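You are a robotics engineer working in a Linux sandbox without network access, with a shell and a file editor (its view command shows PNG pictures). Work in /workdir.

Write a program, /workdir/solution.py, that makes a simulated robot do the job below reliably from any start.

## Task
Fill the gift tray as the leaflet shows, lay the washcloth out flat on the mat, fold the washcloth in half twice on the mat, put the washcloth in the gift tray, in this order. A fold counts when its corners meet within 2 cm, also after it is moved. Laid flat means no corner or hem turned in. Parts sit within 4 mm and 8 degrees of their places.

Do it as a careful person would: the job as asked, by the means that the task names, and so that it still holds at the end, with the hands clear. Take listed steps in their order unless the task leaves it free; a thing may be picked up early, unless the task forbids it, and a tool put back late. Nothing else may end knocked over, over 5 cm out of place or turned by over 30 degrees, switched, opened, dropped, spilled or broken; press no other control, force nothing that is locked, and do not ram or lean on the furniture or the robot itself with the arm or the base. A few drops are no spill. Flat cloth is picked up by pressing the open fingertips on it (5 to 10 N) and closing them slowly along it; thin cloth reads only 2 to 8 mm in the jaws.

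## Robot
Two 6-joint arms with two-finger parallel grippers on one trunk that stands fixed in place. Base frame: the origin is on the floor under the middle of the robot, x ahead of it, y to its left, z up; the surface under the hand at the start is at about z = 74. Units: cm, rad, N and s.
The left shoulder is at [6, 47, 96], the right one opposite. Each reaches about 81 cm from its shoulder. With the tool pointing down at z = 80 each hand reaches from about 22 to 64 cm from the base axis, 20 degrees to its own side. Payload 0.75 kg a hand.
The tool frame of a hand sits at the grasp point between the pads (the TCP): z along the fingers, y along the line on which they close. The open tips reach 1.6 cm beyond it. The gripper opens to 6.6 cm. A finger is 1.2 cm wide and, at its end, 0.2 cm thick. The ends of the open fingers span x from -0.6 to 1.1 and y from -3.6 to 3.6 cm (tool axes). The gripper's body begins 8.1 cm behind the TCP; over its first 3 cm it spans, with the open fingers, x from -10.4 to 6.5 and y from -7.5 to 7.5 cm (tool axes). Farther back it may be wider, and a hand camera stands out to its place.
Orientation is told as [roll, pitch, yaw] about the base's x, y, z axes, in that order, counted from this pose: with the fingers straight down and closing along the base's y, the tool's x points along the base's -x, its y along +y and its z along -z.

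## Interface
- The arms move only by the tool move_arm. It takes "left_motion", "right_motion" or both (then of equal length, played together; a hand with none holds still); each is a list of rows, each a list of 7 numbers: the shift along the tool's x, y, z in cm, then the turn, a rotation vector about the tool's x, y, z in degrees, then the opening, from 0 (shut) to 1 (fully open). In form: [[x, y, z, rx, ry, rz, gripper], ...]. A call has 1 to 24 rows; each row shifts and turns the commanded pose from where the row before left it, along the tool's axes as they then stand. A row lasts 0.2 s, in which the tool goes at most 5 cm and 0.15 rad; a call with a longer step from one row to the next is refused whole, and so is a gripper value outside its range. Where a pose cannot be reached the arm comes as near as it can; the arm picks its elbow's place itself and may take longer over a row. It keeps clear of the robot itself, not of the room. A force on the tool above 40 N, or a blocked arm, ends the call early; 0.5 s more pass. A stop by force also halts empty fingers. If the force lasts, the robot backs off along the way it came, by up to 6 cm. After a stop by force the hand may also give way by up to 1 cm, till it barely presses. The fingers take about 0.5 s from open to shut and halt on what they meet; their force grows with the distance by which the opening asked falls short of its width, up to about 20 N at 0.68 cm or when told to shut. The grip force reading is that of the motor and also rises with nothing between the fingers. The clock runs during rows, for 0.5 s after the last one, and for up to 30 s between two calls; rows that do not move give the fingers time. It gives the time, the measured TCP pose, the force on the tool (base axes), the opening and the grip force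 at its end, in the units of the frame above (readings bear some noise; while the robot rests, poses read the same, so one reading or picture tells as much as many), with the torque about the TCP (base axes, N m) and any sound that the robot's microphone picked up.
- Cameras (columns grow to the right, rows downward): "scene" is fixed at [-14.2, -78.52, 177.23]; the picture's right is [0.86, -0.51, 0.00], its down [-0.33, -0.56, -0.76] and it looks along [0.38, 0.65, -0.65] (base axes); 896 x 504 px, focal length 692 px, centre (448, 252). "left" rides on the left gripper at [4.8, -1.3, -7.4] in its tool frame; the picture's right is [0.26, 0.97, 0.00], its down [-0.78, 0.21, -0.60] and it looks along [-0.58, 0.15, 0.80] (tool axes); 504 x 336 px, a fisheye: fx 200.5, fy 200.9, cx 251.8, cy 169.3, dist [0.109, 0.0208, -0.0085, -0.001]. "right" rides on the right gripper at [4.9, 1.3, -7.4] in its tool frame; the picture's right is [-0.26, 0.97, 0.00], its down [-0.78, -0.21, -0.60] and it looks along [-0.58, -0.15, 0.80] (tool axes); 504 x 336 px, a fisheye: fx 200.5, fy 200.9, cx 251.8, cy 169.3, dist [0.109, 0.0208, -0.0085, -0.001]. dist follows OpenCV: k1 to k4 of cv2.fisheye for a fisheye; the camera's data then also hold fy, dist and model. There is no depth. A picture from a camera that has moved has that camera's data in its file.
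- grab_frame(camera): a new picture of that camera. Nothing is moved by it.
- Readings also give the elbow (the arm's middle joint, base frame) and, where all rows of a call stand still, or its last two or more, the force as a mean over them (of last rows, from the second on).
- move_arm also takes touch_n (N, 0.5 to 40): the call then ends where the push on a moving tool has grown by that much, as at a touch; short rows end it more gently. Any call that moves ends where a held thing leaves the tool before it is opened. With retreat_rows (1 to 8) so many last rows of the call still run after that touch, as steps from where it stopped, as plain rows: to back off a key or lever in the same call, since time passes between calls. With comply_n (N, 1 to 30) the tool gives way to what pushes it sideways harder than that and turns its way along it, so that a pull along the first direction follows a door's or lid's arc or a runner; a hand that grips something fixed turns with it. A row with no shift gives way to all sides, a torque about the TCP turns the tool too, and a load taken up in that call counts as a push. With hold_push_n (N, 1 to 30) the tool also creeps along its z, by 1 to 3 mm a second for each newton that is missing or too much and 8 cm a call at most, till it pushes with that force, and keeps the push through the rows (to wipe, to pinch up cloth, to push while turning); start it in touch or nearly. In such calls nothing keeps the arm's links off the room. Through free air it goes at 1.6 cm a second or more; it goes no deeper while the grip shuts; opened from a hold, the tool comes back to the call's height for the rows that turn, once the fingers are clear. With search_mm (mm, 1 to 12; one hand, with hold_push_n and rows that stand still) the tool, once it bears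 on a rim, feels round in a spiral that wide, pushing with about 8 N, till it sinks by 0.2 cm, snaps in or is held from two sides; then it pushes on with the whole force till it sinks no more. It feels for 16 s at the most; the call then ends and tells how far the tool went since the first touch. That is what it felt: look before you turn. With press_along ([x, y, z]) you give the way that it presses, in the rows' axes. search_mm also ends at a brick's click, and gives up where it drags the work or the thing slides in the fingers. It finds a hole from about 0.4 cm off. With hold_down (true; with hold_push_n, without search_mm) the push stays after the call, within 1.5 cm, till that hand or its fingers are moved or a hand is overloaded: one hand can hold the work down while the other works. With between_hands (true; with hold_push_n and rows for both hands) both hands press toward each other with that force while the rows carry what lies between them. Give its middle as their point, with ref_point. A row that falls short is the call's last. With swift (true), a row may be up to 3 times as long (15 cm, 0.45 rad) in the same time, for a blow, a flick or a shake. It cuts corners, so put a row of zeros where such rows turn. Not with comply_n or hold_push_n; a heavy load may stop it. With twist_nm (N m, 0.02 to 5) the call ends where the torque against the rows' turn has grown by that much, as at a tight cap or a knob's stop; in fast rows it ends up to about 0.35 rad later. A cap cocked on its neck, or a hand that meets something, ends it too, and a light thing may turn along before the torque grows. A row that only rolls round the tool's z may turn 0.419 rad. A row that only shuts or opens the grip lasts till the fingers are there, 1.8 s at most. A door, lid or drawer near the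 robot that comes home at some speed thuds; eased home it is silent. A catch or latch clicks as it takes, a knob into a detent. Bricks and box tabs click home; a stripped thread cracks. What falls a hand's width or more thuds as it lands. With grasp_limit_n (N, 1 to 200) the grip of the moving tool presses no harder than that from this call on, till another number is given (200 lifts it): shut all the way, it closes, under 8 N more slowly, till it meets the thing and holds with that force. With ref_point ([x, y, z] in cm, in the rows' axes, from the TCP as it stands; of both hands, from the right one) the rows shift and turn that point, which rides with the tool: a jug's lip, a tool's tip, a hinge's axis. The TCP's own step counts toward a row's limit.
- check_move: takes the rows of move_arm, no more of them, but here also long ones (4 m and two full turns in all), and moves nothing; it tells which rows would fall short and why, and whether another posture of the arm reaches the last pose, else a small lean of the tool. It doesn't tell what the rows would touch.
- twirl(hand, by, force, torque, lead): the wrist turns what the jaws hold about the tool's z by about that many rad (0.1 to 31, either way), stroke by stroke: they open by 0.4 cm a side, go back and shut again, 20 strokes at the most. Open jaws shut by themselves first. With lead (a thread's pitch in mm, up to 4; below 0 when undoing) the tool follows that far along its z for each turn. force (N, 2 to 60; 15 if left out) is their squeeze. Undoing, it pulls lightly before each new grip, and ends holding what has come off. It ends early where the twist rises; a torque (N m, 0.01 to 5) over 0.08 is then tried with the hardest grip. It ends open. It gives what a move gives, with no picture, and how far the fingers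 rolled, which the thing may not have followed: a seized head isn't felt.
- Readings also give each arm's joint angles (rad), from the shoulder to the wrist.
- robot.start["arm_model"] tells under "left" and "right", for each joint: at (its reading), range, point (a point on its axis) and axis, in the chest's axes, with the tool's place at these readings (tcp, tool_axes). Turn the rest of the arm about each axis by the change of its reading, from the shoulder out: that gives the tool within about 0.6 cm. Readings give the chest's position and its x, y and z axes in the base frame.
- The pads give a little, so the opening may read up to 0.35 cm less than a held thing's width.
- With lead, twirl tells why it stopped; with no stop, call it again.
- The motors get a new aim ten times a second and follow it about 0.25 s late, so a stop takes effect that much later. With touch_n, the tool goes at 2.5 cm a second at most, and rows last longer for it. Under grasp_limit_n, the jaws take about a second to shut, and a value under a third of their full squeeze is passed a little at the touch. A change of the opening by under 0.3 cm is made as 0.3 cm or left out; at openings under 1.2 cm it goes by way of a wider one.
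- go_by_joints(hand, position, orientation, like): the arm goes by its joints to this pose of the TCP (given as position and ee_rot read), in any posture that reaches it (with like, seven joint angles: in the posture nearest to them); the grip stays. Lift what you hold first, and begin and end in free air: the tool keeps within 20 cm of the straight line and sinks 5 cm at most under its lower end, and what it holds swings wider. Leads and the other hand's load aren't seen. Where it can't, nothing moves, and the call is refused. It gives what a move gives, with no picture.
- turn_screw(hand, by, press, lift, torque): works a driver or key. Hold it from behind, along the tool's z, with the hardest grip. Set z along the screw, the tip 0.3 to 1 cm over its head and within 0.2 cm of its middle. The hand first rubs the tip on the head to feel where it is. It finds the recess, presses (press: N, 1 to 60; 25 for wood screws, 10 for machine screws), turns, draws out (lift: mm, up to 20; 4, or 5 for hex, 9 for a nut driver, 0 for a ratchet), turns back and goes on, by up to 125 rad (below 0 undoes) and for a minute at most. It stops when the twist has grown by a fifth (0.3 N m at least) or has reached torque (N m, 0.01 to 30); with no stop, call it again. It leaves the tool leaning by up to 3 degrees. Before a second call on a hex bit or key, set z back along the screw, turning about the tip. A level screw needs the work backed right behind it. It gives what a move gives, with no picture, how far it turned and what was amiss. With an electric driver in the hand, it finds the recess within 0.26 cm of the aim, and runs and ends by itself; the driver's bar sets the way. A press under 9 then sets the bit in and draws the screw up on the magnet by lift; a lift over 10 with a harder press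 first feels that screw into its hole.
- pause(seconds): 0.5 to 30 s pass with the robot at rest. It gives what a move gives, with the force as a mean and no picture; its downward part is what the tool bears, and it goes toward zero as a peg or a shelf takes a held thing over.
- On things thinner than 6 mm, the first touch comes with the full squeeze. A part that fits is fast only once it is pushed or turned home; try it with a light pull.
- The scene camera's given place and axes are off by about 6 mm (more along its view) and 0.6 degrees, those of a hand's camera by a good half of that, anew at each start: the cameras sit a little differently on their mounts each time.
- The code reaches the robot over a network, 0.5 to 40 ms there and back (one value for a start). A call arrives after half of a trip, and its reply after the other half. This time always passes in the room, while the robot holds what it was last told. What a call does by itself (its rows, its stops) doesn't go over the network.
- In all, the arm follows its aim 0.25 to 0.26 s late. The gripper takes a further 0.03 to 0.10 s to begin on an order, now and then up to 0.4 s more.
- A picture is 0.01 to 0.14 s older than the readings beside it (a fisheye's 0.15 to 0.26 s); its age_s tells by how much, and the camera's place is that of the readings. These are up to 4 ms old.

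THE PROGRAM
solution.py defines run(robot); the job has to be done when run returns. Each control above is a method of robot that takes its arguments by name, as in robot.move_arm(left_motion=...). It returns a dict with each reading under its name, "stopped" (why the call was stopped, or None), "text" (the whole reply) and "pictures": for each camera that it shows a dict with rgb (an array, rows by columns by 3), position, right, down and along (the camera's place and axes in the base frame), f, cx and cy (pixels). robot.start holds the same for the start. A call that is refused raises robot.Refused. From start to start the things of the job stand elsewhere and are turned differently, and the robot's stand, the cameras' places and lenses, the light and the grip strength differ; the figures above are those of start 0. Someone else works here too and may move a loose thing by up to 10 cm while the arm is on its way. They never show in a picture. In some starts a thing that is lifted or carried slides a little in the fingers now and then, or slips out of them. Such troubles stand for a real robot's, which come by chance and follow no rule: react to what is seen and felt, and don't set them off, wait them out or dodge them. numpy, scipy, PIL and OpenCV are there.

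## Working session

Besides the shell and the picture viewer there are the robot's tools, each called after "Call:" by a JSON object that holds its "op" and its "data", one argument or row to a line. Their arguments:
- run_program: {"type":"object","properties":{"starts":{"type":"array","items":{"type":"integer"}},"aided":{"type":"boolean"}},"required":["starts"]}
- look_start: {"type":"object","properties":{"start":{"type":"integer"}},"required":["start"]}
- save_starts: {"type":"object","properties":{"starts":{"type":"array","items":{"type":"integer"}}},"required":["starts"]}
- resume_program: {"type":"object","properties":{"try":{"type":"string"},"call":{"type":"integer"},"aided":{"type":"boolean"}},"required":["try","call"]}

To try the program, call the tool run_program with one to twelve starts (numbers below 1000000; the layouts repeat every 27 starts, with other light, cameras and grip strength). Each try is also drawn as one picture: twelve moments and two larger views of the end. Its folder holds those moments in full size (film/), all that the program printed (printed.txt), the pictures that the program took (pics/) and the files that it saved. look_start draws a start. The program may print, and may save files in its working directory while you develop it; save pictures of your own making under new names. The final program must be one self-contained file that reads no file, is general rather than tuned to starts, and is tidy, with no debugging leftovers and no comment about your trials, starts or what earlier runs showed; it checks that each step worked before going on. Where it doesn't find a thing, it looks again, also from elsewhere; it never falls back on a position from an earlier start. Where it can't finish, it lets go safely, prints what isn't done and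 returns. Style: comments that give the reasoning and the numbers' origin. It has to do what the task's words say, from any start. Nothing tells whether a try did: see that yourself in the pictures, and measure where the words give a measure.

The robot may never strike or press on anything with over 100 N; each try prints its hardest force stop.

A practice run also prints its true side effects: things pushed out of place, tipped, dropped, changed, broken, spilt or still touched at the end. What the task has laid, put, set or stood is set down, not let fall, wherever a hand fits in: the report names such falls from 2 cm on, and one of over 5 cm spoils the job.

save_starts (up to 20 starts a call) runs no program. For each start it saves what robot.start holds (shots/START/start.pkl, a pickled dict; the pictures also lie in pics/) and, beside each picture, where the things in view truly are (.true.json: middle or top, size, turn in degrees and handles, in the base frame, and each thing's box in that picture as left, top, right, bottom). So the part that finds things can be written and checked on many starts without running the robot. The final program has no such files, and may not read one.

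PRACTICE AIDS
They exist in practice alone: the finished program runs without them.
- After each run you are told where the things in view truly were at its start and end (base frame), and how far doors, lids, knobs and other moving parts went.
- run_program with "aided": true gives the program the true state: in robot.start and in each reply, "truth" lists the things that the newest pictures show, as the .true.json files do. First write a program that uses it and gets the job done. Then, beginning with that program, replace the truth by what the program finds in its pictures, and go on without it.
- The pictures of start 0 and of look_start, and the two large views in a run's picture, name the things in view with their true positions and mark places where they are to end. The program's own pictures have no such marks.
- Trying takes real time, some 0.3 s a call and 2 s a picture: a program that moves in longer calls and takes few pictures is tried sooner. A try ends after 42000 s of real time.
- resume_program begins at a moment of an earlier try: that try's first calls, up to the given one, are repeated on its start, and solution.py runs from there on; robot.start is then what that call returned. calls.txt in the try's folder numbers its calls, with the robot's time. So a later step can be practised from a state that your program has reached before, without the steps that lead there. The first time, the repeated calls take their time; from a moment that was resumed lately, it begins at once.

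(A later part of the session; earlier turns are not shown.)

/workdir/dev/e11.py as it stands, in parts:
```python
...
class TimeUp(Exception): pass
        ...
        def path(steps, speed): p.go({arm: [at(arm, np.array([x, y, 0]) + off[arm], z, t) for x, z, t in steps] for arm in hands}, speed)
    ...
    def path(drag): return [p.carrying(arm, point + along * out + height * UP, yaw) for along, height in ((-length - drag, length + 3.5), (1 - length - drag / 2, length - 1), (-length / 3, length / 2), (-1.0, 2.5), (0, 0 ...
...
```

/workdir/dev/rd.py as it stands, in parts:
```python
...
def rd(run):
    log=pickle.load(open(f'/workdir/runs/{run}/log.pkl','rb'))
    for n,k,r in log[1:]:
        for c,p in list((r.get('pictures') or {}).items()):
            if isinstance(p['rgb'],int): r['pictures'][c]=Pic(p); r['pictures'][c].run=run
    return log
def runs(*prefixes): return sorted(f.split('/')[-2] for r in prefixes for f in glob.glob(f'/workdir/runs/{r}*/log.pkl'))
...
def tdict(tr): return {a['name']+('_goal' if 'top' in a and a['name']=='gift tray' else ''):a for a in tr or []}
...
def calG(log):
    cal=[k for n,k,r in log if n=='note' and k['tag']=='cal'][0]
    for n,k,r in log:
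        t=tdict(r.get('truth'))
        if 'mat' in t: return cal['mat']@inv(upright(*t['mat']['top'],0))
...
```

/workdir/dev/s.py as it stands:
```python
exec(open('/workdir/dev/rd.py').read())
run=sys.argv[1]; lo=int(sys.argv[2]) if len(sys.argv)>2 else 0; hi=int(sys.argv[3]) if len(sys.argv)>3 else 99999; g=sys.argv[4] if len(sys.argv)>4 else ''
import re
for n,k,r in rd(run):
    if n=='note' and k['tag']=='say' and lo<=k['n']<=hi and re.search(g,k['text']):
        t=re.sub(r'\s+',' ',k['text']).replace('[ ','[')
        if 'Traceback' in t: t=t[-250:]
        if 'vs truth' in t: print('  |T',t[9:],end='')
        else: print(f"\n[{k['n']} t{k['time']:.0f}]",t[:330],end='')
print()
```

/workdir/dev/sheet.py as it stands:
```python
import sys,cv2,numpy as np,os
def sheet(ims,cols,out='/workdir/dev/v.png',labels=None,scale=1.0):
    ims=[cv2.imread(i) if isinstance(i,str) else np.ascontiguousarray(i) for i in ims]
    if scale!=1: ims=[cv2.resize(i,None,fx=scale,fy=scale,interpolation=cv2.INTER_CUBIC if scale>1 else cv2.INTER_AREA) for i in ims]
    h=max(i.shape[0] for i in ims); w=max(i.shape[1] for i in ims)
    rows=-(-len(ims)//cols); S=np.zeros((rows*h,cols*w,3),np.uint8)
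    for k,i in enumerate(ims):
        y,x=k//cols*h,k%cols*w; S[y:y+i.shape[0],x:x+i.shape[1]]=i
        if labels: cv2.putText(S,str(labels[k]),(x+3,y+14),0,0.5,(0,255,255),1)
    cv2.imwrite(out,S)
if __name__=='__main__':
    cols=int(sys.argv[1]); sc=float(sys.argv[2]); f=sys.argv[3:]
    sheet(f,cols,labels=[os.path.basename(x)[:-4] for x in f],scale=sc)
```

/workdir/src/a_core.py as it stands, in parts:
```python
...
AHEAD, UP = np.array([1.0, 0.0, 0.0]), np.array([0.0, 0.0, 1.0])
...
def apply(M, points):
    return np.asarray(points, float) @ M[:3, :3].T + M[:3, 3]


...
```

```bash
cd /workdir; cat dev/t_g7.py dev/t_g8.py; python3 dev/t_g7.py 028 029 2>&1 | cut -c1-220 | head -50; python3 dev/t_g8.py 2>&1 | head -30
```

```text
"""Fold 2: what predicts the landing"""
import sys; sys.path.insert(0,'/workdir/dev')
from rd import *
def f(v): return '('+','.join(f'{x:5.2f}' for x in v)+')'
R=[]
for run in runs(*sys.argv[1:]):
    log=rd(run); S={}
    for n,k,r in log:
        if n!='note' or k['tag']!='state': continue
        nm=k['name']; S[nm]=k
        if nm=='released' and 'before' in S and 'd' in S['before']:
            b=S['before']; o=b['order']; way,out=b['d'],-b['h']; A=np.c_[way,out,UP]
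            near=lambda s:S[s]['C'][o][[0,3]].mean(0); far=lambda s:S[s]['C'][o][[1,2]].mean(0); tip=lambda s:S[s]['tip']
            C=b['C'][o]; a=(C[3]-C[0])@A; bb=(C[2]-C[1])@A
            if abs(a[1])>2.6: continue
            pr=(tip('pressed')-near('before'))@A; drawn=(far('lifted')-far('before'))@A; ln=(far('lifted')-tip('lifted'))@A; nl=(near('lifted')-tip('lifted'))@A
            land=(tip('down')-far('lifted'))@A; mid=(near('released')-far('released'))@A; dn=(near('down')-far('down'))@A; mv=(far('released')-far('lifted'))@A
            skew=((far('before')-near('before'))@A)
            T=S['down']['tools'][0] if 'tools' in S['down'] else np.eye(4)
            R.append(dict(run=run,a=a,b=bb,pr=pr,drawn=drawn,ln=ln,nl=nl,land=land,mid=mid,dn=dn,mv=mv,skew=skew,w=S['lifted']['w'],T=T,A=A,F=S['pressed']['F']))
            print(run[1:3]+run[-3:],'a',f(a[:2]),'len',f(skew[:2]),'pin',f(pr[:2]),f"F{S['pressed']['F'][2]:3.0f} w{S['lifted']['w']:.2f}",'drawn',f(drawn[:2]),'far-tip',f(ln[:2]),'near-tip',f(nl),'land',f(land),'down',f(dn),'mid',f(mid[:2]),'mv',f(mv[:2]))
pickle.dump(R,open('/tmp/f2.pkl','wb'))
import pickle,numpy as np
np.set_printoptions(precision=2,suppress=True,linewidth=220)
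R=[r for r in pickle.load(open('/tmp/f2.pkl','rb')) if r['mid'][0]>-5 and r['a'][0]<2 and r['a'][1]<2]
F=dict(dpin=lambda r:r['land'][1]-r['pr'][1], dfar=lambda r:r['land'][1]+r['ln'][1], free=lambda r:r['ln'][0]-25.4, len=lambda r:r['skew'][0]-29.15, pinx=lambda r:r['pr'][0]-1.2, drawn=lambda r:r['drawn'][0]+1.6,
 w=lambda r:r['w']-.65, ax=lambda r:r['a'][0]-.6, ay=lambda r:r['a'][1]-.7, by=lambda r:r['b'][1]+.5, inset=lambda r:-r['pr'][1]-7.2, h=lambda r:r['land'][2]-1.7, skew=lambda r:r['skew'][1], landx=lambda r:r['land'][0]+3.5,left=lambda r:np.linalg.det(r['A'])*r['A'][0,1]*0+(r['A'][1,0]<0))
def reg(R,y,names):
    X=np.array([[1]+[F[n](r) for n in names] for r in R]); Y=np.array([y(r) for r in R]); c=np.linalg.lstsq(X,Y,rcond=None)[0]; e=Y-X@c
    H=np.diag(X@np.linalg.pinv(X)); s=np.sqrt((e**2).sum()/(len(Y)-X.shape[1])); se=s*np.sqrt(np.diag(np.linalg.pinv(X.T@X)))
    print(f'n{len(Y)} sd{Y.std():.2f} res{s:.2f} loo{np.sqrt(((e/(1-H))**2).mean()):.2f}',' '.join(f'{n}:{a:.2f}({b:.2f})' for n,a,b in zip(['1']+names,c,se))); return e
yx=lambda r:r['mid'][0]-r['mv'][0]*0-r['land'][0]; yy=lambda r:r['mid'][1]
for name,S in (('028/9',[r for r in R if r['run'][:3]!='027']),('all',R)):
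    print(name)
    for names in (['dpin'],['dpin','free'],['dpin','free','len'],['dpin','free','len','inset'],['dpin','free','len','pinx','ax'],['dpin','free','len','left','w','h'],['dpin','pinx','drawn','ax'],['dpin','free','ax','ay','by','skew'],['dpin','free','ax']): e=reg(S,yx,names)
    print(e)
    for names in (['dpin'],['dfar'],['dpin','dfar'],['dpin','inset','ay','by'],['dpin','free','left']): e=reg(S,yy,names)
28382 a ( 1.58, 2.39) len (28.15, 2.32) pin ( 1.17,-6.34) F 12 w0.45 drawn (-0.28,-0.38) far-tip (25.83, 8.03) near-tip (-3.01, 6.46,-2.28) land (-3.51,-5.99, 1.70) down (-3.80, 0.83, 3.80) mid (-1.79, 1.49) mv (-0.05, 0
28382 a ( 0.99, 0.61) len (29.16,-0.34) pin ( 1.16,-7.19) F 12 w0.67 drawn (-1.95, 0.07) far-tip (25.01, 7.14) near-tip (-2.82, 5.75,-0.45) land (-3.51,-6.96, 1.55) down (-3.94,-0.96, 2.75) mid ( 0.46,-0.44) mv ( 0.05, 0
28382 a ( 1.19, 1.21) len (29.10,-0.19) pin ( 1.25,-5.76) F  7 w0.70 drawn (-1.60, 0.19) far-tip (25.59, 5.84) near-tip (-2.50, 5.09, 0.21) land (-3.50,-5.89, 1.33) down (-3.39,-0.72, 2.85) mid ( 0.30,-0.60) mv ( 0.10, 0
28385 a ( 0.81, 1.90) len (29.05, 0.33) pin ( 1.03,-7.34) F 15 w0.56 drawn (-1.80, 0.11) far-tip (25.44, 7.60) near-tip (-3.27, 6.02,-0.55) land (-3.70,-7.41, 1.72) down (-3.85,-1.08, 2.95) mid (-0.40,-0.25) mv ( 0.00, 0
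28385 a ( 0.70, 0.07) len (28.90,-0.15) pin ( 0.89,-6.20) F  4 w0.80 drawn (-1.37, 0.17) far-tip (25.97, 5.87) near-tip (-2.40, 5.21, 0.27) land (-3.87,-6.01, 1.38) down (-4.90,-0.78, 4.20) mid (-0.57, 0.15) mv ( 0.10, 0
28390 a ( 0.10, 0.20) len (29.20,-0.18) pin ( 1.20,-7.19) F 16 w0.65 drawn (-1.45, 0.02) far-tip (25.52, 7.12) near-tip (-1.59, 6.62, 1.83) land (-3.51,-7.09, 1.65) down (-2.86,-0.76, 3.80) mid (-0.06,-0.55) mv ( 0.20, 0
28390 a ( 1.07, 0.75) len (29.00,-0.55) pin ( 1.25,-5.99) F 15 w0.62 drawn (-1.73, 0.68) far-tip (25.15, 6.25) near-tip (-1.93, 5.33, 1.55) land (-3.56,-5.99, 1.69) down (-4.08,-0.63, 3.15) mid (-0.29,-0.26) mv ( 0.25, 0
28390 a ( 0.71, 0.62) len (29.21,-0.45) pin ( 1.28,-7.20) F 14 w0.57 drawn (-1.55, 0.22) far-tip (25.52, 6.87) near-tip (-2.78, 6.34, 0.02) land (-3.38,-7.34, 1.51) down (-3.72,-1.13, 2.80) mid ( 0.35,-0.60) mv (-0.01, 0
28396 a ( 0.95, 1.24) len (29.17, 0.20) pin ( 1.06,-6.07) F 10 w0.65 drawn (-2.11, 0.11) far-tip (24.96, 6.40) near-tip (-2.67, 5.16, 0.56) land (-3.49,-6.15, 1.92) down (-3.56,-0.90, 3.00) mid ( 0.02,-0.50) mv ( 0.10, 0
28396 a ( 0.50, 0.70) len (29.20, 0.00) pin ( 1.13,-7.19) F 10 w0.54 drawn (-1.75, 0.11) far-tip (25.32, 7.31) near-tip (-2.54, 6.65, 0.83) land (-3.43,-7.48, 1.83) down (-3.30,-0.83, 3.25) mid ( 0.35,-0.40) mv ( 0.05,-0
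28398 a ( 0.59, 0.32) len (29.12,-0.11) pin ( 1.14,-7.12) F 14 w0.66 drawn (-2.10, 0.02) far-tip (24.77, 7.24) near-tip (-2.91, 6.15, 0.27) land (-3.42,-7.00, 1.65) down (-4.37,-0.81, 2.75) mid (-0.54,-0.17) mv ( 0.20, 0
28398 a ( 0.88, 1.02) len (29.10,-0.00) pin ( 1.23,-5.88) F 13 w0.66 drawn (-2.10, 0.21) far-tip (24.79, 6.30) near-tip (-2.44, 4.99, 0.82) land (-3.28,-5.98, 2.16) down (-3.79,-0.66, 3.15) mid (-0.05,-0.15) mv ( 0.10, 0
28404 a ( 0.67, 0.63) len (29.15,-0.38) pin ( 1.10,-5.90) F 19 w0.68 drawn (-1.62, 0.37) far-tip (25.49, 6.09) near-tip (-2.19, 5.04, 0.86) land (-3.43,-5.93, 1.64) down (-3.66,-0.98, 3.05) mid ( 0.06,-0.30) mv ( 0.10, 0
29409 a ( 0.80, 1.30) len (29.15, 0.54) pin ( 1.09,-7.05) F 13 w0.52 drawn (-1.20,-0.20) far-tip (25.90, 7.49) near-tip (-2.40, 6.50,-0.20) land (-3.61,-7.19, 1.75) down (-2.70,-0.51, 2.95) mid (-2.05, 0.39) mv (-0.00, 0
29409 a ( 1.62, 0.65) len (29.02, 0.08) pin ( 0.71,-7.52) F 13 w0.55 drawn (-1.60,-0.10) far-tip (25.70, 7.43) near-tip (-2.63, 6.83,-0.78) land (-3.43,-7.30, 1.69) down (-3.23,-0.80, 2.85) mid (-1.19, 0.24) mv (-0.10, 0
29412 a ( 0.65, 0.94) len (29.35,-0.05) pin ( 0.91,-7.94) F  9 w0.90 drawn (-1.39,-0.28) far-tip (26.24, 7.13) near-tip (-2.51, 6.35,-0.91) land (-3.58,-7.22, 1.47) down (-4.49,-0.36, 4.05) mid (-0.84, 0.65) mv ( 0.00, 0
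29414 a ( 1.13, 1.78) len (29.01, 0.29) pin ( 1.26,-6.90) F 14 w0.80 drawn (-1.75, 0.03) far-tip (25.10, 7.07) near-tip (-3.18, 5.76,-0.76) land (-3.45,-7.49, 1.69) down (-3.07,-1.19, 2.30) mid ( 0.04,-0.65) mv ( 0.05, 0
29414 a ( 1.00, 1.28) len (28.90,-0.15) pin ( 1.25,-6.94) F 10 w0.65 drawn (-1.76, 0.11) far-tip (25.14, 6.90) near-tip (-2.62, 5.98, 0.59) land (-3.60,-7.65, 1.58) down (-3.54,-1.53, 3.00) mid ( 0.41,-1.37) mv (-0.00, 0
29417 a ( 0.48, 0.52) len (29.58,-0.32) pin ( 1.28,-7.51) F 12 w0.66 drawn (-1.86, 0.14) far-tip (25.49, 7.37) near-tip (-2.85, 6.53, 0.26) land (-3.88,-7.24, 1.56) down (-4.08,-0.54, 3.55) mid (-0.76, 0.33) mv ( 0.00, 0
29420 a ( 0.37, 0.52) len (29.19, 0.19) pin ( 1.24,-7.70) F 10 w0.59 drawn (-1.65,-0.05) far-tip (25.46, 7.71) near-tip (-2.55, 6.99, 0.53) land (-3.52,-7.28, 1.75) down (-3.99,-0.23, 2.80) mid (-0.67, 0.31) mv ( 0.50,-0
29420 a ( 0.70, 0.50) len (29.25,-0.09) pin ( 1.38,-7.29) F 17 w0.70 drawn (-1.60,-0.05) far-tip (25.40, 7.01) near-tip (-2.75, 6.30, 0.36) land (-3.18,-7.46, 2.07) down (-3.75,-1.35, 3.00) mid ( 0.65,-0.60) mv ( 0.10, 0
29422 a ( 0.29, 1.13) len (28.88, 0.06) pin ( 1.20,-6.77) F 14 w0.57 drawn (-1.32, 0.12) far-tip (25.43, 7.19) near-tip (-2.85, 6.09, 0.66) land (-3.53,-7.52, 1.79) down (-3.70,-1.22, 3.40) mid ( 0.30,-0.98) mv ( 0.36,-0
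29422 a ( 0.34, 0.83) len (29.48,-0.13) pin ( 1.39,-6.63) F 14 w0.57 drawn (-1.71, 0.08) far-tip (25.42, 6.63) near-tip (-2.53, 5.67, 0.77) land (-3.38,-6.99, 1.51) down (-2.57,-1.23, 2.95) mid ( 1.28,-1.07) mv (-0.00, 0
29431 a ( 0.58, 0.52) len (29.27,-0.09) pin ( 1.31,-7.27) F 14 w0.55 drawn (-1.45, 0.10) far-tip (25.43, 7.62) near-tip (-2.41, 6.66, 1.10) land (-3.47,-7.42, 1.88) down (-3.67,-0.98, 2.95) mid ( 0.06,-0.40) mv ( 0.15, 0
29431 a ( 0.45, 0.64) len (28.68, 0.03) pin ( 1.51,-7.29) F 14 w0.62 drawn (-1.26, 0.11) far-tip (24.90, 7.37) near-tip (-2.81, 6.51, 1.02) land (-3.29,-7.86, 1.77) down (-3.55,-1.42, 3.30) mid ( 0.32,-0.88) mv ( 0.20, 0
028/9
n24 sd0.61 res0.56 loo0.57 1:3.31(0.12) dpin:-0.85(0.33)
n24 sd0.61 res0.56 loo0.61 1:3.32(0.12) dpin:-0.70(0.37) free:-0.33(0.36)
n24 sd0.61 res0.54 loo0.62 1:3.32(0.11) dpin:-0.97(0.39) free:-0.38(0.34) len:1.12(0.67)
n24 sd0.61 res0.55 loo0.62 1:3.27(0.12) dpin:-0.93(0.39) free:-0.33(0.35) len:1.19(0.68) inset:-0.16(0.19)
n24 sd0.61 res0.55 loo0.63 1:3.37(0.13) dpin:-0.71(0.47) free:-0.24(0.40) len:0.73(0.76) pinx:0.83(1.03) ax:-0.15(0.41)
n24 sd0.61 res0.49 loo0.69 1:3.36(0.12) dpin:-1.05(0.38) free:-0.62(0.35) len:1.17(0.63) left:-0.39(0.30) w:0.95(1.30) h:-1.23(0.62)
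n24 sd0.61 res0.52 loo0.58 1:3.36(0.12) dpin:-0.63(0.37) pinx:1.05(0.84) drawn:-0.73(0.45) ax:-0.35(0.39)
n24 sd0.61 res0.40 loo0.49 1:3.22(0.10) dpin:-0.87(0.31) free:-0.15(0.26) ax:-0.61(0.29) ay:0.54(0.28) by:-0.46(0.20) skew:-1.48(0.41)
n24 sd0.61 res0.56 loo0.62 1:3.38(0.13) dpin:-0.67(0.36) free:-0.37(0.35) ax:-0.45(0.34)
[ 0.78  0.67 -0.02  0.31 -0.03  0.    0.36  0.07  0.13 -0.65 -0.31  0.16 -1.64 -0.42  0.18 -0.16  0.24 -0.09 -0.33  0.38 -0.19  0.93  0.06 -0.41]
n24 sd0.49 res0.28 loo0.29 1:-0.24(0.06) dpin:1.17(0.17)
n24 sd0.49 res0.38 loo0.39 1:-0.30(0.08) dfar:1.03(0.25)
n24 sd0.49 res0.27 loo0.29 1:-0.24(0.06) dpin:0.96(0.21) dfar:0.37(0.23)
n24 sd0.49 res0.28 loo0.31 1:-0.24(0.06) dpin:1.34(0.20) inset:-0.02(0.11) ay:0.11(0.15) by:0.21(0.15)
n24 sd0.49 res0.28 loo0.34 1:-0.26(0.07) dpin:1.06(0.18) free:0.24(0.18) left:0.07(0.16)
all
n24 sd0.61 res0.56 loo0.57 1:3.31(0.12) dpin:-0.85(0.33)
n24 sd0.61 res0.56 loo0.61 1:3.32(0.12) dpin:-0.70(0.37) free:-0.33(0.36)
n24 sd0.61 res0.54 loo0.62 1:3.32(0.11) dpin:-0.97(0.39) free:-0.38(0.34) len:1.12(0.67)
n24 sd0.61 res0.55 loo0.62 1:3.27(0.12) dpin:-0.93(0.39) free:-0.33(0.35) len:1.19(0.68) inset:-0.16(0.19)
n24 sd0.61 res0.55 loo0.63 1:3.37(0.13) dpin:-0.71(0.47) free:-0.24(0.40) len:0.73(0.76) pinx:0.83(1.03) ax:-0.15(0.41)
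n24 sd0.61 res0.49 loo0.69 1:3.36(0.12) dpin:-1.05(0.38) free:-0.62(0.35) len:1.17(0.63) left:-0.39(0.30) w:0.95(1.30) h:-1.23(0.62)
n24 sd0.61 res0.52 loo0.58 1:3.36(0.12) dpin:-0.63(0.37) pinx:1.05(0.84) drawn:-0.73(0.45) ax:-0.35(0.39)
n24 sd0.61 res0.40 loo0.49 1:3.22(0.10) dpin:-0.87(0.31) free:-0.15(0.26) ax:-0.61(0.29) ay:0.54(0.28) by:-0.46(0.20) skew:-1.48(0.41)
n24 sd0.61 res0.56 loo0.62 1:3.38(0.13) dpin:-0.67(0.36) free:-0.37(0.35) ax:-0.45(0.34)
[ 0.78  0.67 -0.02  0.31 -0.03  0.    0.36  0.07  0.13 -0.65 -0.31  0.16 -1.64 -0.42  0.18 -0.16  0.24 -0.09 -0.33  0.38 -0.19  0.93  0.06 -0.41]
n24 sd0.49 res0.28 loo0.29 1:-0.24(0.06) dpin:1.17(0.17)
n24 sd0.49 res0.38 loo0.39 1:-0.30(0.08) dfar:1.03(0.25)
n24 sd0.49 res0.27 loo0.29 1:-0.24(0.06) dpin:0.96(0.21) dfar:0.37(0.23)
```

```bash
cd /workdir; cat dev/t_pk3.py; cat > dev/t_g11.py <<'E'
"""Fold 2: corner positions around the release"""
import sys; sys.path.insert(0,'/workdir/dev')
from rd import *
def f(v): return '('+','.join(f'{x:4.1f}' for x in v)+')'
for run in runs(*sys.argv[1:]):
    log=rd(run); G=calG(log); S={}; on=False
    for n,k,r in log:
        if n=='note' and k['tag']=='state':
            S[k['name']]=k
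            if k['name']=='goal':
                b=S['before']; o=b['order']; A=np.c_[b['d'],-b['h'],UP]; O=np.r_[k['C'][o][1:3].mean(0)[:2],74.2]; on=True; line=f"{run[-3:]} t{k['time']:.0f} w{k['w']} way {b['d'][:2].round(1)} "
            if k['name']=='down': line+=f" DOWN tip {f((k['tip']-O)@A)}"
            if k['name']=='released': on=False; print(line)
        if n=='move_arm' and on and r.get('truth') and 'DOWN' in line+'DOWN'*0 or (n=='move_arm' and on and r.get('truth') and len(list(k.values())[0])<5):
            w=tdict(r['truth']).get('washcloth')
            if w: C=(apply(G,w['own_corners'])[o]-O)@A; line+=f" |{f(C[3])}{f(C[0])}"
E
python3 dev/t_g11.py 029 | cut -c1-230
```

```text
import sys; sys.path.insert(0,'/workdir/dev')
from rd import *
ims=[];lab=[]
for run in runs(*sys.argv[1:]):
    log=rd(run); S={}; todo=[]
    for n,k,r in log:
        if n!='note' or k['tag']!='state': continue
        S[k['name']]=k
        if k['name']=='released': todo.append((k,S['before'],S['goal'],S['down']))
    ns=[k['n'] for n,k,r in log if n=='note' and k['tag']=='view']
    for k,b,g,d in todo:
        want=[n for n in ns if n>k['n']][:2]; V=views(log,only=want); way,out=b['d'],-b['h']
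        if np.cross(way,out)[2]<0: R=np.c_[way,out,UP]
        else: R=np.c_[way,out,UP]
        F=np.eye(4); F[:3,:3]=R; F[:3,3]=g['goal']; C=(k['C'][k['order']][[1,2,3,0]]-g['goal'])@R
        e=(C[2:].mean(0)-C[:2].mean(0))[:2]
        if abs(e[0])>5: continue
        row=[]
        for v in V:
            im=rectify(v,F,(-20,5),(-20,5),0.1,1.2)
            for c,col in zip(C,((255,0,0),(0,255,0),(0,255,255),(255,0,255))): cv2.circle(im,(int((c[0]+20)*10),int((5-c[1])*10)),3,col,-1)
            row.append(im)
        ims.append(np.hstack(row)); lab.append(f"{run[-3:]} t{k['time']:.0f} e{e.round(1)} m-tip{C[2:,0].mean()-((d['tip']-g['goal'])@way):.1f}")
sheet(ims,3,labels=lab,scale=1.0,out='/workdir/dev/v.png')
409 t703 w0.52 way [ 0. -1.]  DOWN tip (-3.6,-7.2, 2.3) |(-1.5, 0.9, 1.3)(-2.7,-0.1, 3.2) |(-1.5, 1.0, 1.3)(-2.6,-0.0, 2.9)
409 t1006 w0.55 way [-0. -1.]  DOWN tip (-3.4,-7.3, 2.3) |(-0.9, 0.9, 1.0)(-1.7,-0.5, 3.2) |(-0.9, 0.9, 1.0)(-1.6,-0.4, 2.9)
412 t1014 w0.9 way [0.1 1. ]  DOWN tip (-3.6,-7.2, 2.2) |(-0.4, 0.9, 1.9)(-1.5, 0.2, 3.7) |(-0.5, 1.1, 1.4)(-1.2, 0.2, 3.2)
414 t531 w0.68 way [-0.  1.]  DOWN tip (-3.7,-6.9, 2.4) |( 0.5, 0.7, 3.8)(-1.5,-2.7, 4.2) |( 1.0, 1.0, 1.0)(-0.3,-2.7, 2.2)
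414 t1056 w0.8 way [-0.  1.]  DOWN tip (-3.5,-7.5, 2.4) |( 0.5, 0.0, 2.4)(-0.7,-1.3, 3.3) |( 0.6, 0.1, 1.4)(-0.4,-1.3, 2.5)
414 t1268 w0.65 way [0.1 1. ]  DOWN tip (-3.6,-7.6, 2.4) |(-0.2,-0.7, 4.0)(-1.0,-1.7, 3.9) |( 1.0,-1.0, 2.2)(-0.2,-1.7, 2.3)
417 t664 w0.66 way [0.1 1. ]  DOWN tip (-3.9,-7.2, 2.3) |(-0.6, 0.1, 3.2)(-2.0, 0.1, 4.1) |(-0.3, 0.5, 1.3)(-1.3, 0.1, 2.9)
420 t567 w0.59 way [0.1 1. ]  DOWN tip (-3.5,-7.3, 2.5) |( 0.1, 0.3, 3.2)(-1.3, 0.1, 3.3) |( 0.6, 0.4, 1.2)(-0.9, 0.1, 2.1)
420 t1017 w0.7 way [0. 1.]  DOWN tip (-3.2,-7.5, 2.6) |( 0.6,-0.6, 3.5)(-0.6,-0.7, 3.9) |( 1.4,-0.5, 1.1)( 0.1,-0.7, 2.5)
422 t653 w0.57 way [0.1 1. ]  DOWN tip (-3.5,-7.5, 2.4) |( 0.1,-0.5, 4.2)(-1.3,-1.6, 4.2) |( 1.4,-0.6, 1.2)(-0.1,-1.5, 2.2)
422 t1113 w0.57 way [0.1 1. ]  DOWN tip (-3.4,-7.0, 2.4) |( 0.8,-0.9, 4.0)(-0.5,-1.4, 4.4) |( 1.9,-0.7, 1.3)( 0.7,-1.3, 2.6)
423 t1134 w0.61 way [0. 1.]  DOWN tip (-4.1,-5.7, 2.3) |(-2.0, 1.7, 4.0)(-8.6,-7.4, 2.4) |(-1.5, 1.8, 3.1)(-8.6,-7.5, 2.4)
425 t1053 w0.62 way [0. 1.]  DOWN tip (-4.4,-5.9, 2.0) |(-4.6, 2.1, 3.8)(-10.4,-7.0, 5.3) |(-4.2, 2.1, 3.1)(-8.1,-9.7, 4.0)
431 t564 w0.65 way [-0.  1.]  DOWN tip (-3.3,-7.2, 2.5) |( 0.6, 0.0, 2.6)(-0.5,-2.1, 4.3) |( 0.7,-0.1, 2.6)( 0.5,-2.1, 2.8)
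431 t900 w0.55 way [0. 1.]  DOWN tip (-3.5,-7.4, 2.6) |( 0.2,-0.4, 3.3)(-0.9,-0.6, 3.7) |( 0.8,-0.1, 1.3)(-0.4,-0.6, 2.1)
431 t1166 w0.62 way [0.1 1. ]  DOWN tip (-3.3,-7.9, 2.6) |( 0.6,-1.0, 3.6)(-0.6,-1.1, 3.7) |( 1.2,-0.7, 1.1)(-0.1,-1.0, 2.1)
```

```bash
cd /workdir; timeout 300 python3 dev/t_pk3.py 029_start409 029_start412 029_start431 2>&1 | tail -3
```

```text
    return _nx.concatenate(arrs, 1, dtype=dtype, casting=casting)
           ~~~~~~~~~~~~~~~^^^^^^^^^^^^^^^^^^^^^^^^^^^^^^^^^^^^^^^
ValueError: need at least one array to concatenate
```

View /workdir/dev/v.png

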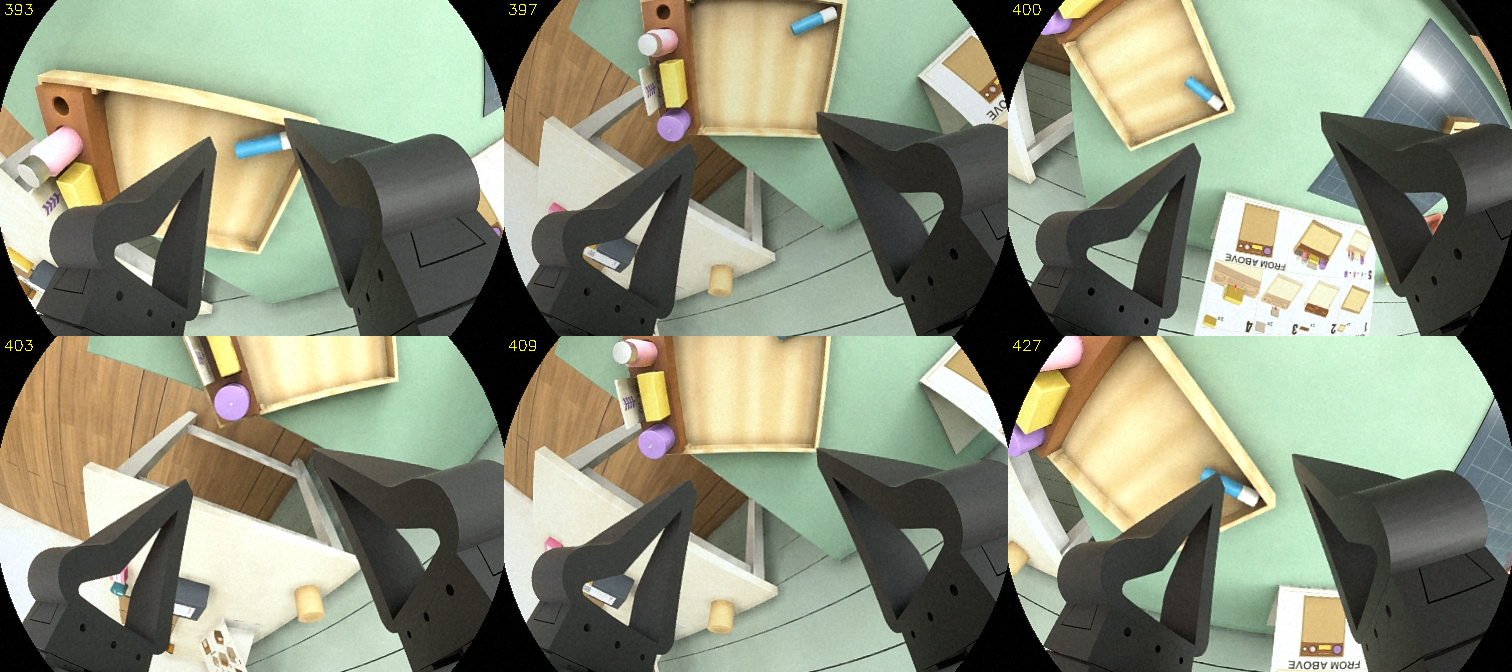

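```bash
cd /workdir; sed -i 's/^        row=\[\]/        row=[]\n        if len(V)<2: continue/' dev/t_pk3.py; timeout 300 python3 dev/t_pk3.py 029_start409 029_start412 029_start431 029_start422 2>&1 | tail -3
```

```text
(no output)
```

View /workdir/dev/v.png

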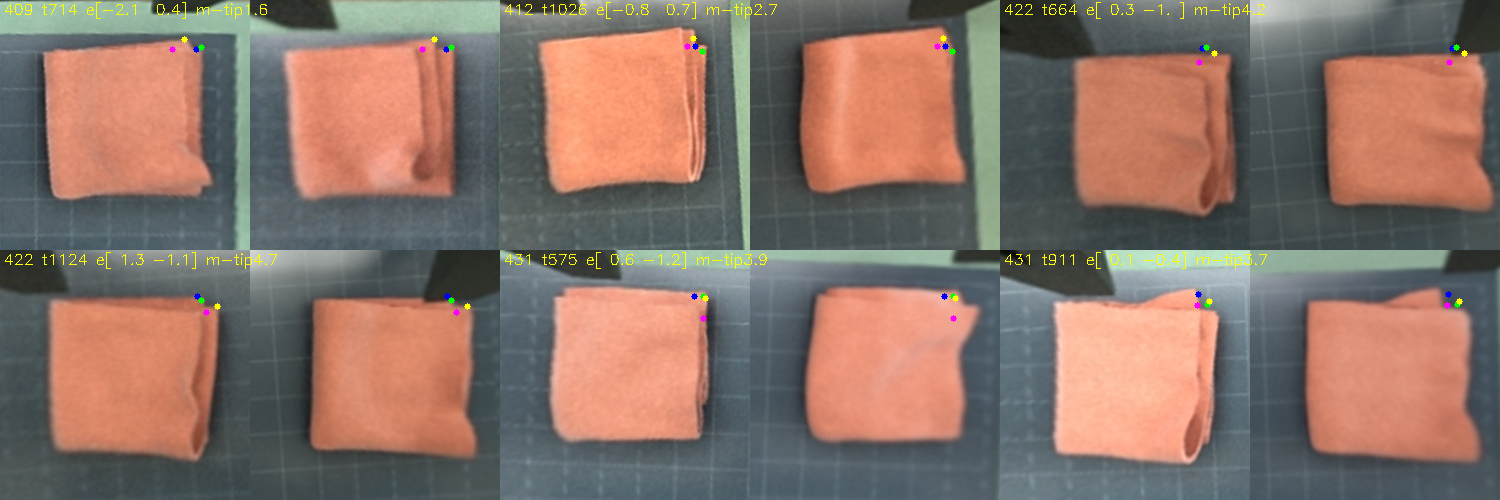

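```bash
cd /workdir; for s in 414 420 422 423 431; do echo == $s; python3 dev/s.py 029_start$s 0 9999 'flat\?|^pair|one hand|UNFOLD|pinch' | sed -e 's/\[ */[/g' -e 's/  */ /g' -e 's/off \[[^]]*\] F \[[^]]*\]//' | cut -c1-130 | awk '/pinch/{printf " | %s %s%s", $4,$5,$6; next}{printf "\n%s",$0}' | tail -n +2; echo; done
```

```text
== 414

[281 t375] flat? [21.5 19.22 17.66 12.47] 4.13 262 [43.03 9.2 62.07 11.82 65.58 29.14 53.15 28.17]
[281 t375] pair 0.0
[281 t375] one hand left [64.92 28.04] 0.64 | left w0.46
[298 t406] flat? [44.51 22.61 12.63 24.7 ] 9.8 418 [33.61 -24.62 48.95 -8.01 41.02 1.82 22.86 18.57]
[298 t406] pair 1.95 [31.54 11.72] sq 0.81 cost 0.00 [49.23 -8.63] sq 0.83 cost 0.00 | left w0.46 | right w0.27
[328 t448] flat? [29.68 29.57 29.59 29.97] 0.35 882 [27.61 -23.8 57.15 -22.62 56.6 6.96 26.65 5.87]
[492 t700] UNFOLD
[498 t713] pair 0.0
[498 t713] one hand right [37.72 -41.62] 0.73 | right w0.65
[515 t741] flat? [29.91 11.89 30.02 13.07] 2.09 375 [30.3 -10.83 42.06 -12.55 44.44 17.39 31.47 19.06]
[515 t741] pair 1.71 [43.26 17.99] sq 0.38 cost 0.00 [41.25 -12.05] sq 0.69 cost 0.00 | left w0.38 | right w0.46
[540 t775] flat? [29.77 17.59 29.62 18.21] 0.4 530 [39.51 -23.48 57.09 -23.05 56.83 6.57 38.63 6.28]
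[540 t775] pair 2.51 [39.26 6.12] sq 0.76 cost 0.00 [40.05 -23.28] sq 0.82 cost 0.00 | left w0.3 | right w0.27
[565 t810] flat? [29.45 29.33 29.84 29.89] 2.49 872 [28.07 -24.3 57.4 -23.43 56.79 6.4 26.94 5.12]
[565 t810] pair 1.81 [56.68 5.56] sq 0.50 cost 0.28 [27.31 4.92] sq 0.89 cost 0.00
[578 t828] flat? [29.12 29.24 29.92 29.93] 2.87 862 [28.15 -24.01 57.38 -23.5 56.73 6.41 26.83 5.08]
[578 t828] pair 1.83 [56.42 5.79] sq 0.57 cost 0.15 [57.22 -22.85] sq 0.52 cost 0.00 | left w0.23 | right w0.27
[607 t867] flat? [29.72 29.59 29.74 29.92] 0.42 884 [27.42 -23.44 57.01 -22.93 56.78 6.81 26.87 6.28]
[628 t898] flat? [29.07 16.12 26.78 13.53] 2.58 402 [27.76 -21.05 43.81 -22.59 44.6 4.18 31.55 7.77]
[628 t898] pair 1.44 [34.6 6.82] sq 0.66 cost 0.00 [43.37 -22.04] sq 0.81 cost 0.00 | left w0.27 | right w0.46
[654 t933] flat? [29.79 15.71 31.8 26.52] 0.55 627 [41.75 -30.73 56.6 -25.61 58.32 6.15 33.15 -2.2 ]
[654 t933] pair 2.24 [33.53 -2.23] sq 0.76 cost 0.00 [42.37 -30.23] sq 0.58 cost 0.00 | left w0.3 | right w0.27
[682 t973] flat? [29.72 29.25 29.65 29.31] 0.66 868 [27.82 -21.57 56.99 -23.66 59.07 5.92 29.83 8.08]
[682 t973] pair 2.47 [30.18 7.85] sq 0.83 cost 0.00 [28.2 -21.23] sq 0.68 cost 0.00 | left w0.27 | right w0.42
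[707 t1010] flat? [29.68 30.09 29.65 29.21] 0.45 879 [26.82 -22.35 56.88 -23.58 57.56 6.06 28.37 7.29]
[769 t1114] UNFOLD
[773 t1117] pair 0.0
[773 t1117] one hand left [28.24 3.19] 0.76 | left w0.42
[790 t1147] flat? [18.16 51.45 51.45 30.07] 16.63 437 [31.71 21.21 31.93 -30.24 59.5 13.19 31.19 3.06]
[790 t1147] pair 1.84 [31.76 3.05] sq 0.55 cost 0.00 [30.83 -25.75] sq 0.76 cost 0.00 | left w0.46 | right w0.42
[815 t1181] flat? [29.43 30. 29.45 21.94] 0.44 753 [27.71 -14.84 56.5 -23.25 58.15 6.15 37.3 12.99]
[815 t1181] pair 2.31 [38.22 12.82] sq 0.71 cost 0.00 [28.29 -14.68] sq 0.73 cost 0.00 | left w0.34 | right w0.27
[844 t1220] flat? [29.48 29.75 29.78 29.45] 0.31 877 [27.09 -22.74 56.84 -23.07 57.18 6.71 27.73 6.74]
== 420

[292 t375] flat? [20.64 14.3 20.04 13.75] 3.11 231 [43.44 22.71 57.41 19.63 70.2 35.06 56.87 38.39]
[292 t375] pair 0.0
[292 t375] one hand left [67.94 35.07] 0.52 | left w0.44
[309 t408] flat? [19.82 19.92 24.31 28.37] 7.24 421 [27.68 -4.24 34.19 -23.07 51.52 -6.02 32.46 15. ]
[309 t408] pair 0.74 [30.06 6.56] sq 0.28 cost 0.00 [34.67 -22.99] sq 0.36 cost 0.00 | left w0.41 | right w0.48
[333 t444] flat? [29.68 26.33 28.52 23.71] 1.48 728 [33.72 -13.91 60.02 -15.06 59.96 13.46 36.35 15.66]
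[333 t444] pair 2.44 [36.92 15.42] sq 0.75 cost 0.00 [34.62 -13.77] sq 0.80 cost 0.00 | right w0.3 | left w0.37
[362 t483] flat? [29.73 29.34 29.78 29.79] 0.39 878 [28.92 -15.81 58.25 -15.21 57.9 14.57 28.12 13.91]
[544 t773] UNFOLD
[550 t780] pair 0.0
[550 t780] one hand right [41.81 -30.88] 0.8 | right w0.89
[570 t816] flat? [24.21 16.02 30. 13.6 ] 2.24 384 [38.92 -3.17 53.78 2.81 36.46 27.31 26.78 17.77]
[570 t816] pair 1.72 [35.33 25.83] sq 0.73 cost 0.00 [35.86 -2.35] sq 0.99 cost 0.00 | right w0.26 | left w0.3
[597 t853] flat? [20.57 8.9 41.44 28.11] 2.4 426 [50.75 -14.34 57.26 -20.41 55.58 21. 36.43 0.42]
[597 t853] pair 1.13 [36.85 0.24] sq 0.38 cost 0.00 [57.74 -19.15] sq 0.26 cost 0.13 | right w0.3 | left w0.3
[626 t894] flat? [29.48 29.08 29.37 29.6 ] 0.61 860 [29.94 -14.98 59.01 -14.47 57.76 14.87 28.17 14.45]
[626 t894] pair 2.14 [28.83 13.93] sq 0.77 cost 0.00 [30.61 -14.7 ] sq 0.44 cost 0.00 | left w0.33 | right w0.3
[655 t934] flat? [29.81 29.96 29.33 28.2 ] 0.64 858 [28.53 -13.53 58.45 -15.12 59.45 14.19 31.32 16.15]
[655 t934] pair 2.54 [31.75 16.07] sq 0.71 cost 0.00 [29.09 -13.38] sq 0.91 cost 0.00 | right w0.26 | left w0.37
[684 t974] flat? [29.68 29.59 29.61 29.75] 0.48 879 [28.37 -13.3 57.95 -14.17 58.73 15.43 29. 16.37]
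== 422

[324 t450] flat? [22.41 14.93 22.8 14.12] 2.93 284 [43.07 17.44 58. 17.88 65.71 39.34 51.64 38.15]
[324 t450] pair 0.0
[324 t450] one hand left [63.37 38.62] 0.56 | left w0.44
[345 t486] flat? [30.51 19.59 28.13 27.82] 3.11 630 [27.85 -23.34 45.33 -14.49 49.05 13.39 22.07 6.62]
[345 t486] pair 2.11 [22.71 6.8 ] sq 0.80 cost 0.28 [27.99 -21.48] sq 0.67 cost 0.00 | left w0.38 | right w0.4
[373 t528] flat? [29.65 29.68 29.21 28.84] 0.7 859 [28.59 -11.01 58.19 -13.19 60. 15.97 31.27 18.52]
[373 t528] pair 2.38 [31.8 18.15] sq 0.64 cost 0.00 [29.1 -10.78] sq 0.79 cost 0.00 | right w0.27 | left w0.38
[401 t569] flat? [29.61 29.47 29.7 29.4 ] 0.52 872 [28.11 -14.23 57.58 -14.52 57.92 15.18 28.52 15.37]
[548 t813] pair 0.0
[548 t813] one hand right [41.63 -52.08] 0.83 | right w0.63
[568 t844] flat? [22.19 15.79 30.22 15.65] 5.48 355 [41.7 -4.56 53.47 5.97 32.78 28. 28.19 13.04]
[568 t844] pair 1.06 [52.23 4.98] sq 0.61 cost 0.20 [28.4 8.65] sq 0.92 cost 0.10 | left w0.21 | right w0.46
[597 t884] flat? [25.51 15.4 34.93 8.06] 1.74 310 [43.97 -11.3 58.36 -16.78 57.25 18.14 50.82 13.27]
[597 t884] pair 0.56 [49.03 10.86] sq 0.04 cost 0.00 [57.11 -15.23] sq 0.73 cost 0.05 | right w0.38 | left w0.5
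[623 t918] flat? [29.37 15.06 32.75 4.62] 2.24 290 [42.52 -10.15 56.42 -15.93 61.24 16.46 56.71 15.57]
[623 t918] pair 0.72 [60.67 16.24] sq 0.44 cost 0.10 [45.08 -10.94] sq 0.43 cost 0.00 | left w0.29 | right w0.25
[648 t953] flat? [13.44 26.52 36.85 14.63] 3.13 382 [34.1 0.02 52.22 -19.34 55.92 17.33 43.45 9.66]
[648 t953] pair 1.02 [34.49 -0. ] sq 0.62 cost 0.00 [55.41 -17.15] sq 0.48 cost 0.13 | right w0.34 | left w0.23
[677 t991] flat? [30.37 27.08 26.85 28.89] 1.56 797 [33.12 -17.56 59.69 -12.33 56.24 14.3 27.42 12.27]
[677 t991] pair 2.36 [28.24 11.45] sq 0.76 cost 0.00 [33.67 -17.22] sq 0.69 cost 0.00 | left w0.32 | right w0.25
[705 t1032] flat? [29.63 29.99 29.76 29.61] 0.46 884 [26.57 -14.42 56.55 -14.91 57.31 14.85 27.71 15.18]
== 423

[492 t699] flat? [27.1 18.71 19.24 11.14] 5.96 267 [51.43 11.09 63.98 24.96 59.57 43.68 49.91 38.15]
[492 t699] pair 0.0
[492 t699] one hand left [64.94 31.22] 0.74 | left w0.0
[507 t720] flat? [26.46 20.8 16.99 11.26] 5.1 278 [52.44 11.38 65.57 27.51 59.67 43.45 49.97 37.73]
[507 t720] pair 0.0
[507 t720] one hand left [60.25 43.17] 0.92 | left w0.3
[523 t745] flat? [27.06 12.69 31.71 11.58] 3.61 310 [31.43 1.77 36.25 -9.96 52.31 17.38 44.18 25.63]
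[523 t745] pair 1.61 [52.29 17.37] sq 0.64 cost 0.00 [36.16 -8.96] sq 0.74 cost 0.00 | left w0.49
[543 t769] flat? [29.58 9.86 30.2 11.22] 4.7 299 [30.65 -0.15 36.79 -7.87 54.13 16.86 46.33 24.94]
[543 t769] pair 0.51 [48.79 22.34] sq 0.36 cost 0.00 [35.16 8.3 ] sq 0.82 cost 0.25
[552 t783] flat? [29.27 10.21 30.26 12.2 ] 3.27 314 [30.59 0.84 36.34 -7.6 54.35 16.72 46.07 25.68]
[552 t783] pair 1.22 [54.04 16.73] sq 0.40 cost 0.00 [39.38 -6.09] sq 0.36 cost 0.00 | left w0.34 | right w0.27
[579 t820] flat? [33.8 16.94 30.48 14.66] 3.93 485 [40.46 -16.51 57.39 -15.74 57.43 14.74 42.98 17.2 ]
[579 t820] pair 2.2 [43.74 16.43] sq 0.64 cost 0.00 [40.91 -11.98] sq 0.64 cost 0.00 | left w0.42 | right w0.27
[608 t859] flat? [28.64 28.76 28.93 27.23] 1.65 806 [29.08 -15.29 57.83 -14.36 57.22 14.57 30.02 13.33]
[608 t859] pair 1.93 [28.63 13.12] sq 0.80 cost 0.00 [29.35 -14.65] sq 0.71 cost 0.00 | left w0.3 | right w0.42
[633 t896] flat? [28.21 29.74 29.55 29.54] 0.43 857 [27.51 -14.03 57.23 -15.3 57.58 14.25 28.04 14.17]
[633 t896] pair 2.21 [28.3 14. ] sq 0.81 cost 0.00 [27.94 -13.63] sq 0.64 cost 0.00 | left w0.34 | right w0.27
[662 t934] flat? [28.21 28.77 29.08 27.78] 2.12 810 [28.51 -14.87 57.28 -14.79 57.22 14.29 29.46 13.33]
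[662 t934] pair 1.87 [28.34 13.03] sq 0.81 cost 0.00 [28.77 -14.31] sq 0.73 cost 0.00 | right w0.38 | left w0.27
[691 t975] flat? [28.23 29.09 29.25 27.56] 2.0 814 [28.79 -15.73 57.87 -15.15 56.89 14.09 29.38 12.49]
[691 t975] pair 1.81 [56.56 13.92] sq 0.91 cost 0.18 [28.1 12.01] sq 0.48 cost 0.15 | right w0.34 | left w0.3
[720 t1018] flat? [28.98 28.14 28.6 28.23] 1.05 806 [31.28 -16.8 59.35 -14.93 58.69 13.67 30.5 12.17]
[720 t1018] pair 1.78 [30.3 11.19] sq 0.40 cost 0.00 [31.54 -16.23] sq 0.74 cost 0.00 | right w0.27 | left w0.42
[745 t1054] flat? [28.7 28.7 29.51 29.68] 0.63 846 [29.48 -14.93 58.18 -14.52 57.52 14.97 27.87 13.72]
[815 t1150] pair 0.0
[815 t1150] one hand left [29.52 9.93] 0.66 | left w0.72
[832 t1181] flat? [30.32 10.29 29.72 14.19] 3.12 360 [32.6 -10.98 42.85 -11.83 44.03 17.87 29.9 19.22]
[832 t1181] pair 1.48 [44.44 17.29] sq 0.80 cost 0.00 [43.96 -9.86] sq 0.21 cost 0.00 | left w0.42 | right w0.42
[858 t1215] flat? [29.59 18.08 29.88 15.77] 0.98 497 [39.94 -14.06 57.94 -15.86 57.48 14.02 41.78 15.47]
[858 t1215] pair 2.11 [42.6 14.95] sq 0.52 cost 0.00 [40.64 -13.93] sq 0.69 cost 0.00 | right w0.27 | left w0.34
== 431

[289 t366] flat? [24.78 18.9 19.2 12.14] 5.6 277 [42.75 13.71 60.37 20.54 61.25 39.72 49.3 37.62]
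[289 t366] pair 0.0
[289 t366] one hand left [48.08 16.51] 0.65 | left w0.24
[310 t400] flat? [15.93 27.47 47.5 17.89] 8.65 479 [25.71 -4.27 31.89 -31.04 52.37 11.82 34.73 8.86]
[310 t400] pair 0.36 [50.04 10.33] sq 0.45 cost 0.00 [38.76 -19.62] sq 0.02 cost 0.00 | left w0.38 | right w0.53
[335 t435] flat? [29.35 9.69 34.73 27.14] 1.93 528 [51.42 -25.87 58.98 -19.81 59.13 14.92 36.76 -0.44]
[335 t435] pair 1.92 [36.89 -0.65] sq 0.69 cost 0.00 [51.17 -24.59] sq 0.47 cost 0.00 | left w0.24 | right w0.31
[363 t478] flat? [29.59 29.82 29.75 29.66] 0.46 882 [28.32 -16.47 58.1 -18.1 59.63 11.61 30. 13.07]
[545 t781] UNFOLD
[551 t789] pair 0.0
[551 t789] one hand right [52.49 -38.11] 0.57 | right w0.55
[567 t819] flat? [30.24 18.75 30.65 14.97] 2.56 484 [30.6 -10.7 49.1 -13.77 43.81 16.42 29.17 19.51]
[567 t819] pair 2.41 [30.26 19.13] sq 0.97 cost 0.00 [30.83 -10.91] sq 0.78 cost 0.00 | left w0.29 | right w0.26
[596 t857] flat? [29.36 29.44 29.64 29.68] 0.41 871 [28.25 -16.05 57.67 -17.21 59.31 12.38 29.64 13.28]
[696 t1012] UNFOLD
[700 t1014] pair 0.0
[700 t1014] one hand left [28.02 5.72] 0.35 | left w0.5
[717 t1047] flat? [26.99 22.92 34.47 19.03] 2.35 514 [25.8 -3.89 31.87 -25.99 50.1 3.27 39.72 19.22]
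[717 t1047] pair 0.82 [40.98 16.69] sq 0.81 cost 0.00 [25.69 -3.8 ] sq 0.03 cost 0.12 | left w0.24 | right w0.43
[745 t1085] flat? [30.06 21.1 31.39 32.58] 3.25 775 [40.1 -26.1 59.93 -18.88 63.78 12.27 32.55 3. ]
[745 t1085] pair 2.29 [32.66 2.83] sq 0.91 cost 0.00 [40.42 -24.93] sq 0.45 cost 0.00 | left w0.29 | right w0.26
[773 t1122] flat? [29.35 29.51 29.53 29.77] 0.53 874 [29.45 -18.2 58.96 -18.24 58.76 11.29 28.98 11.15]
```

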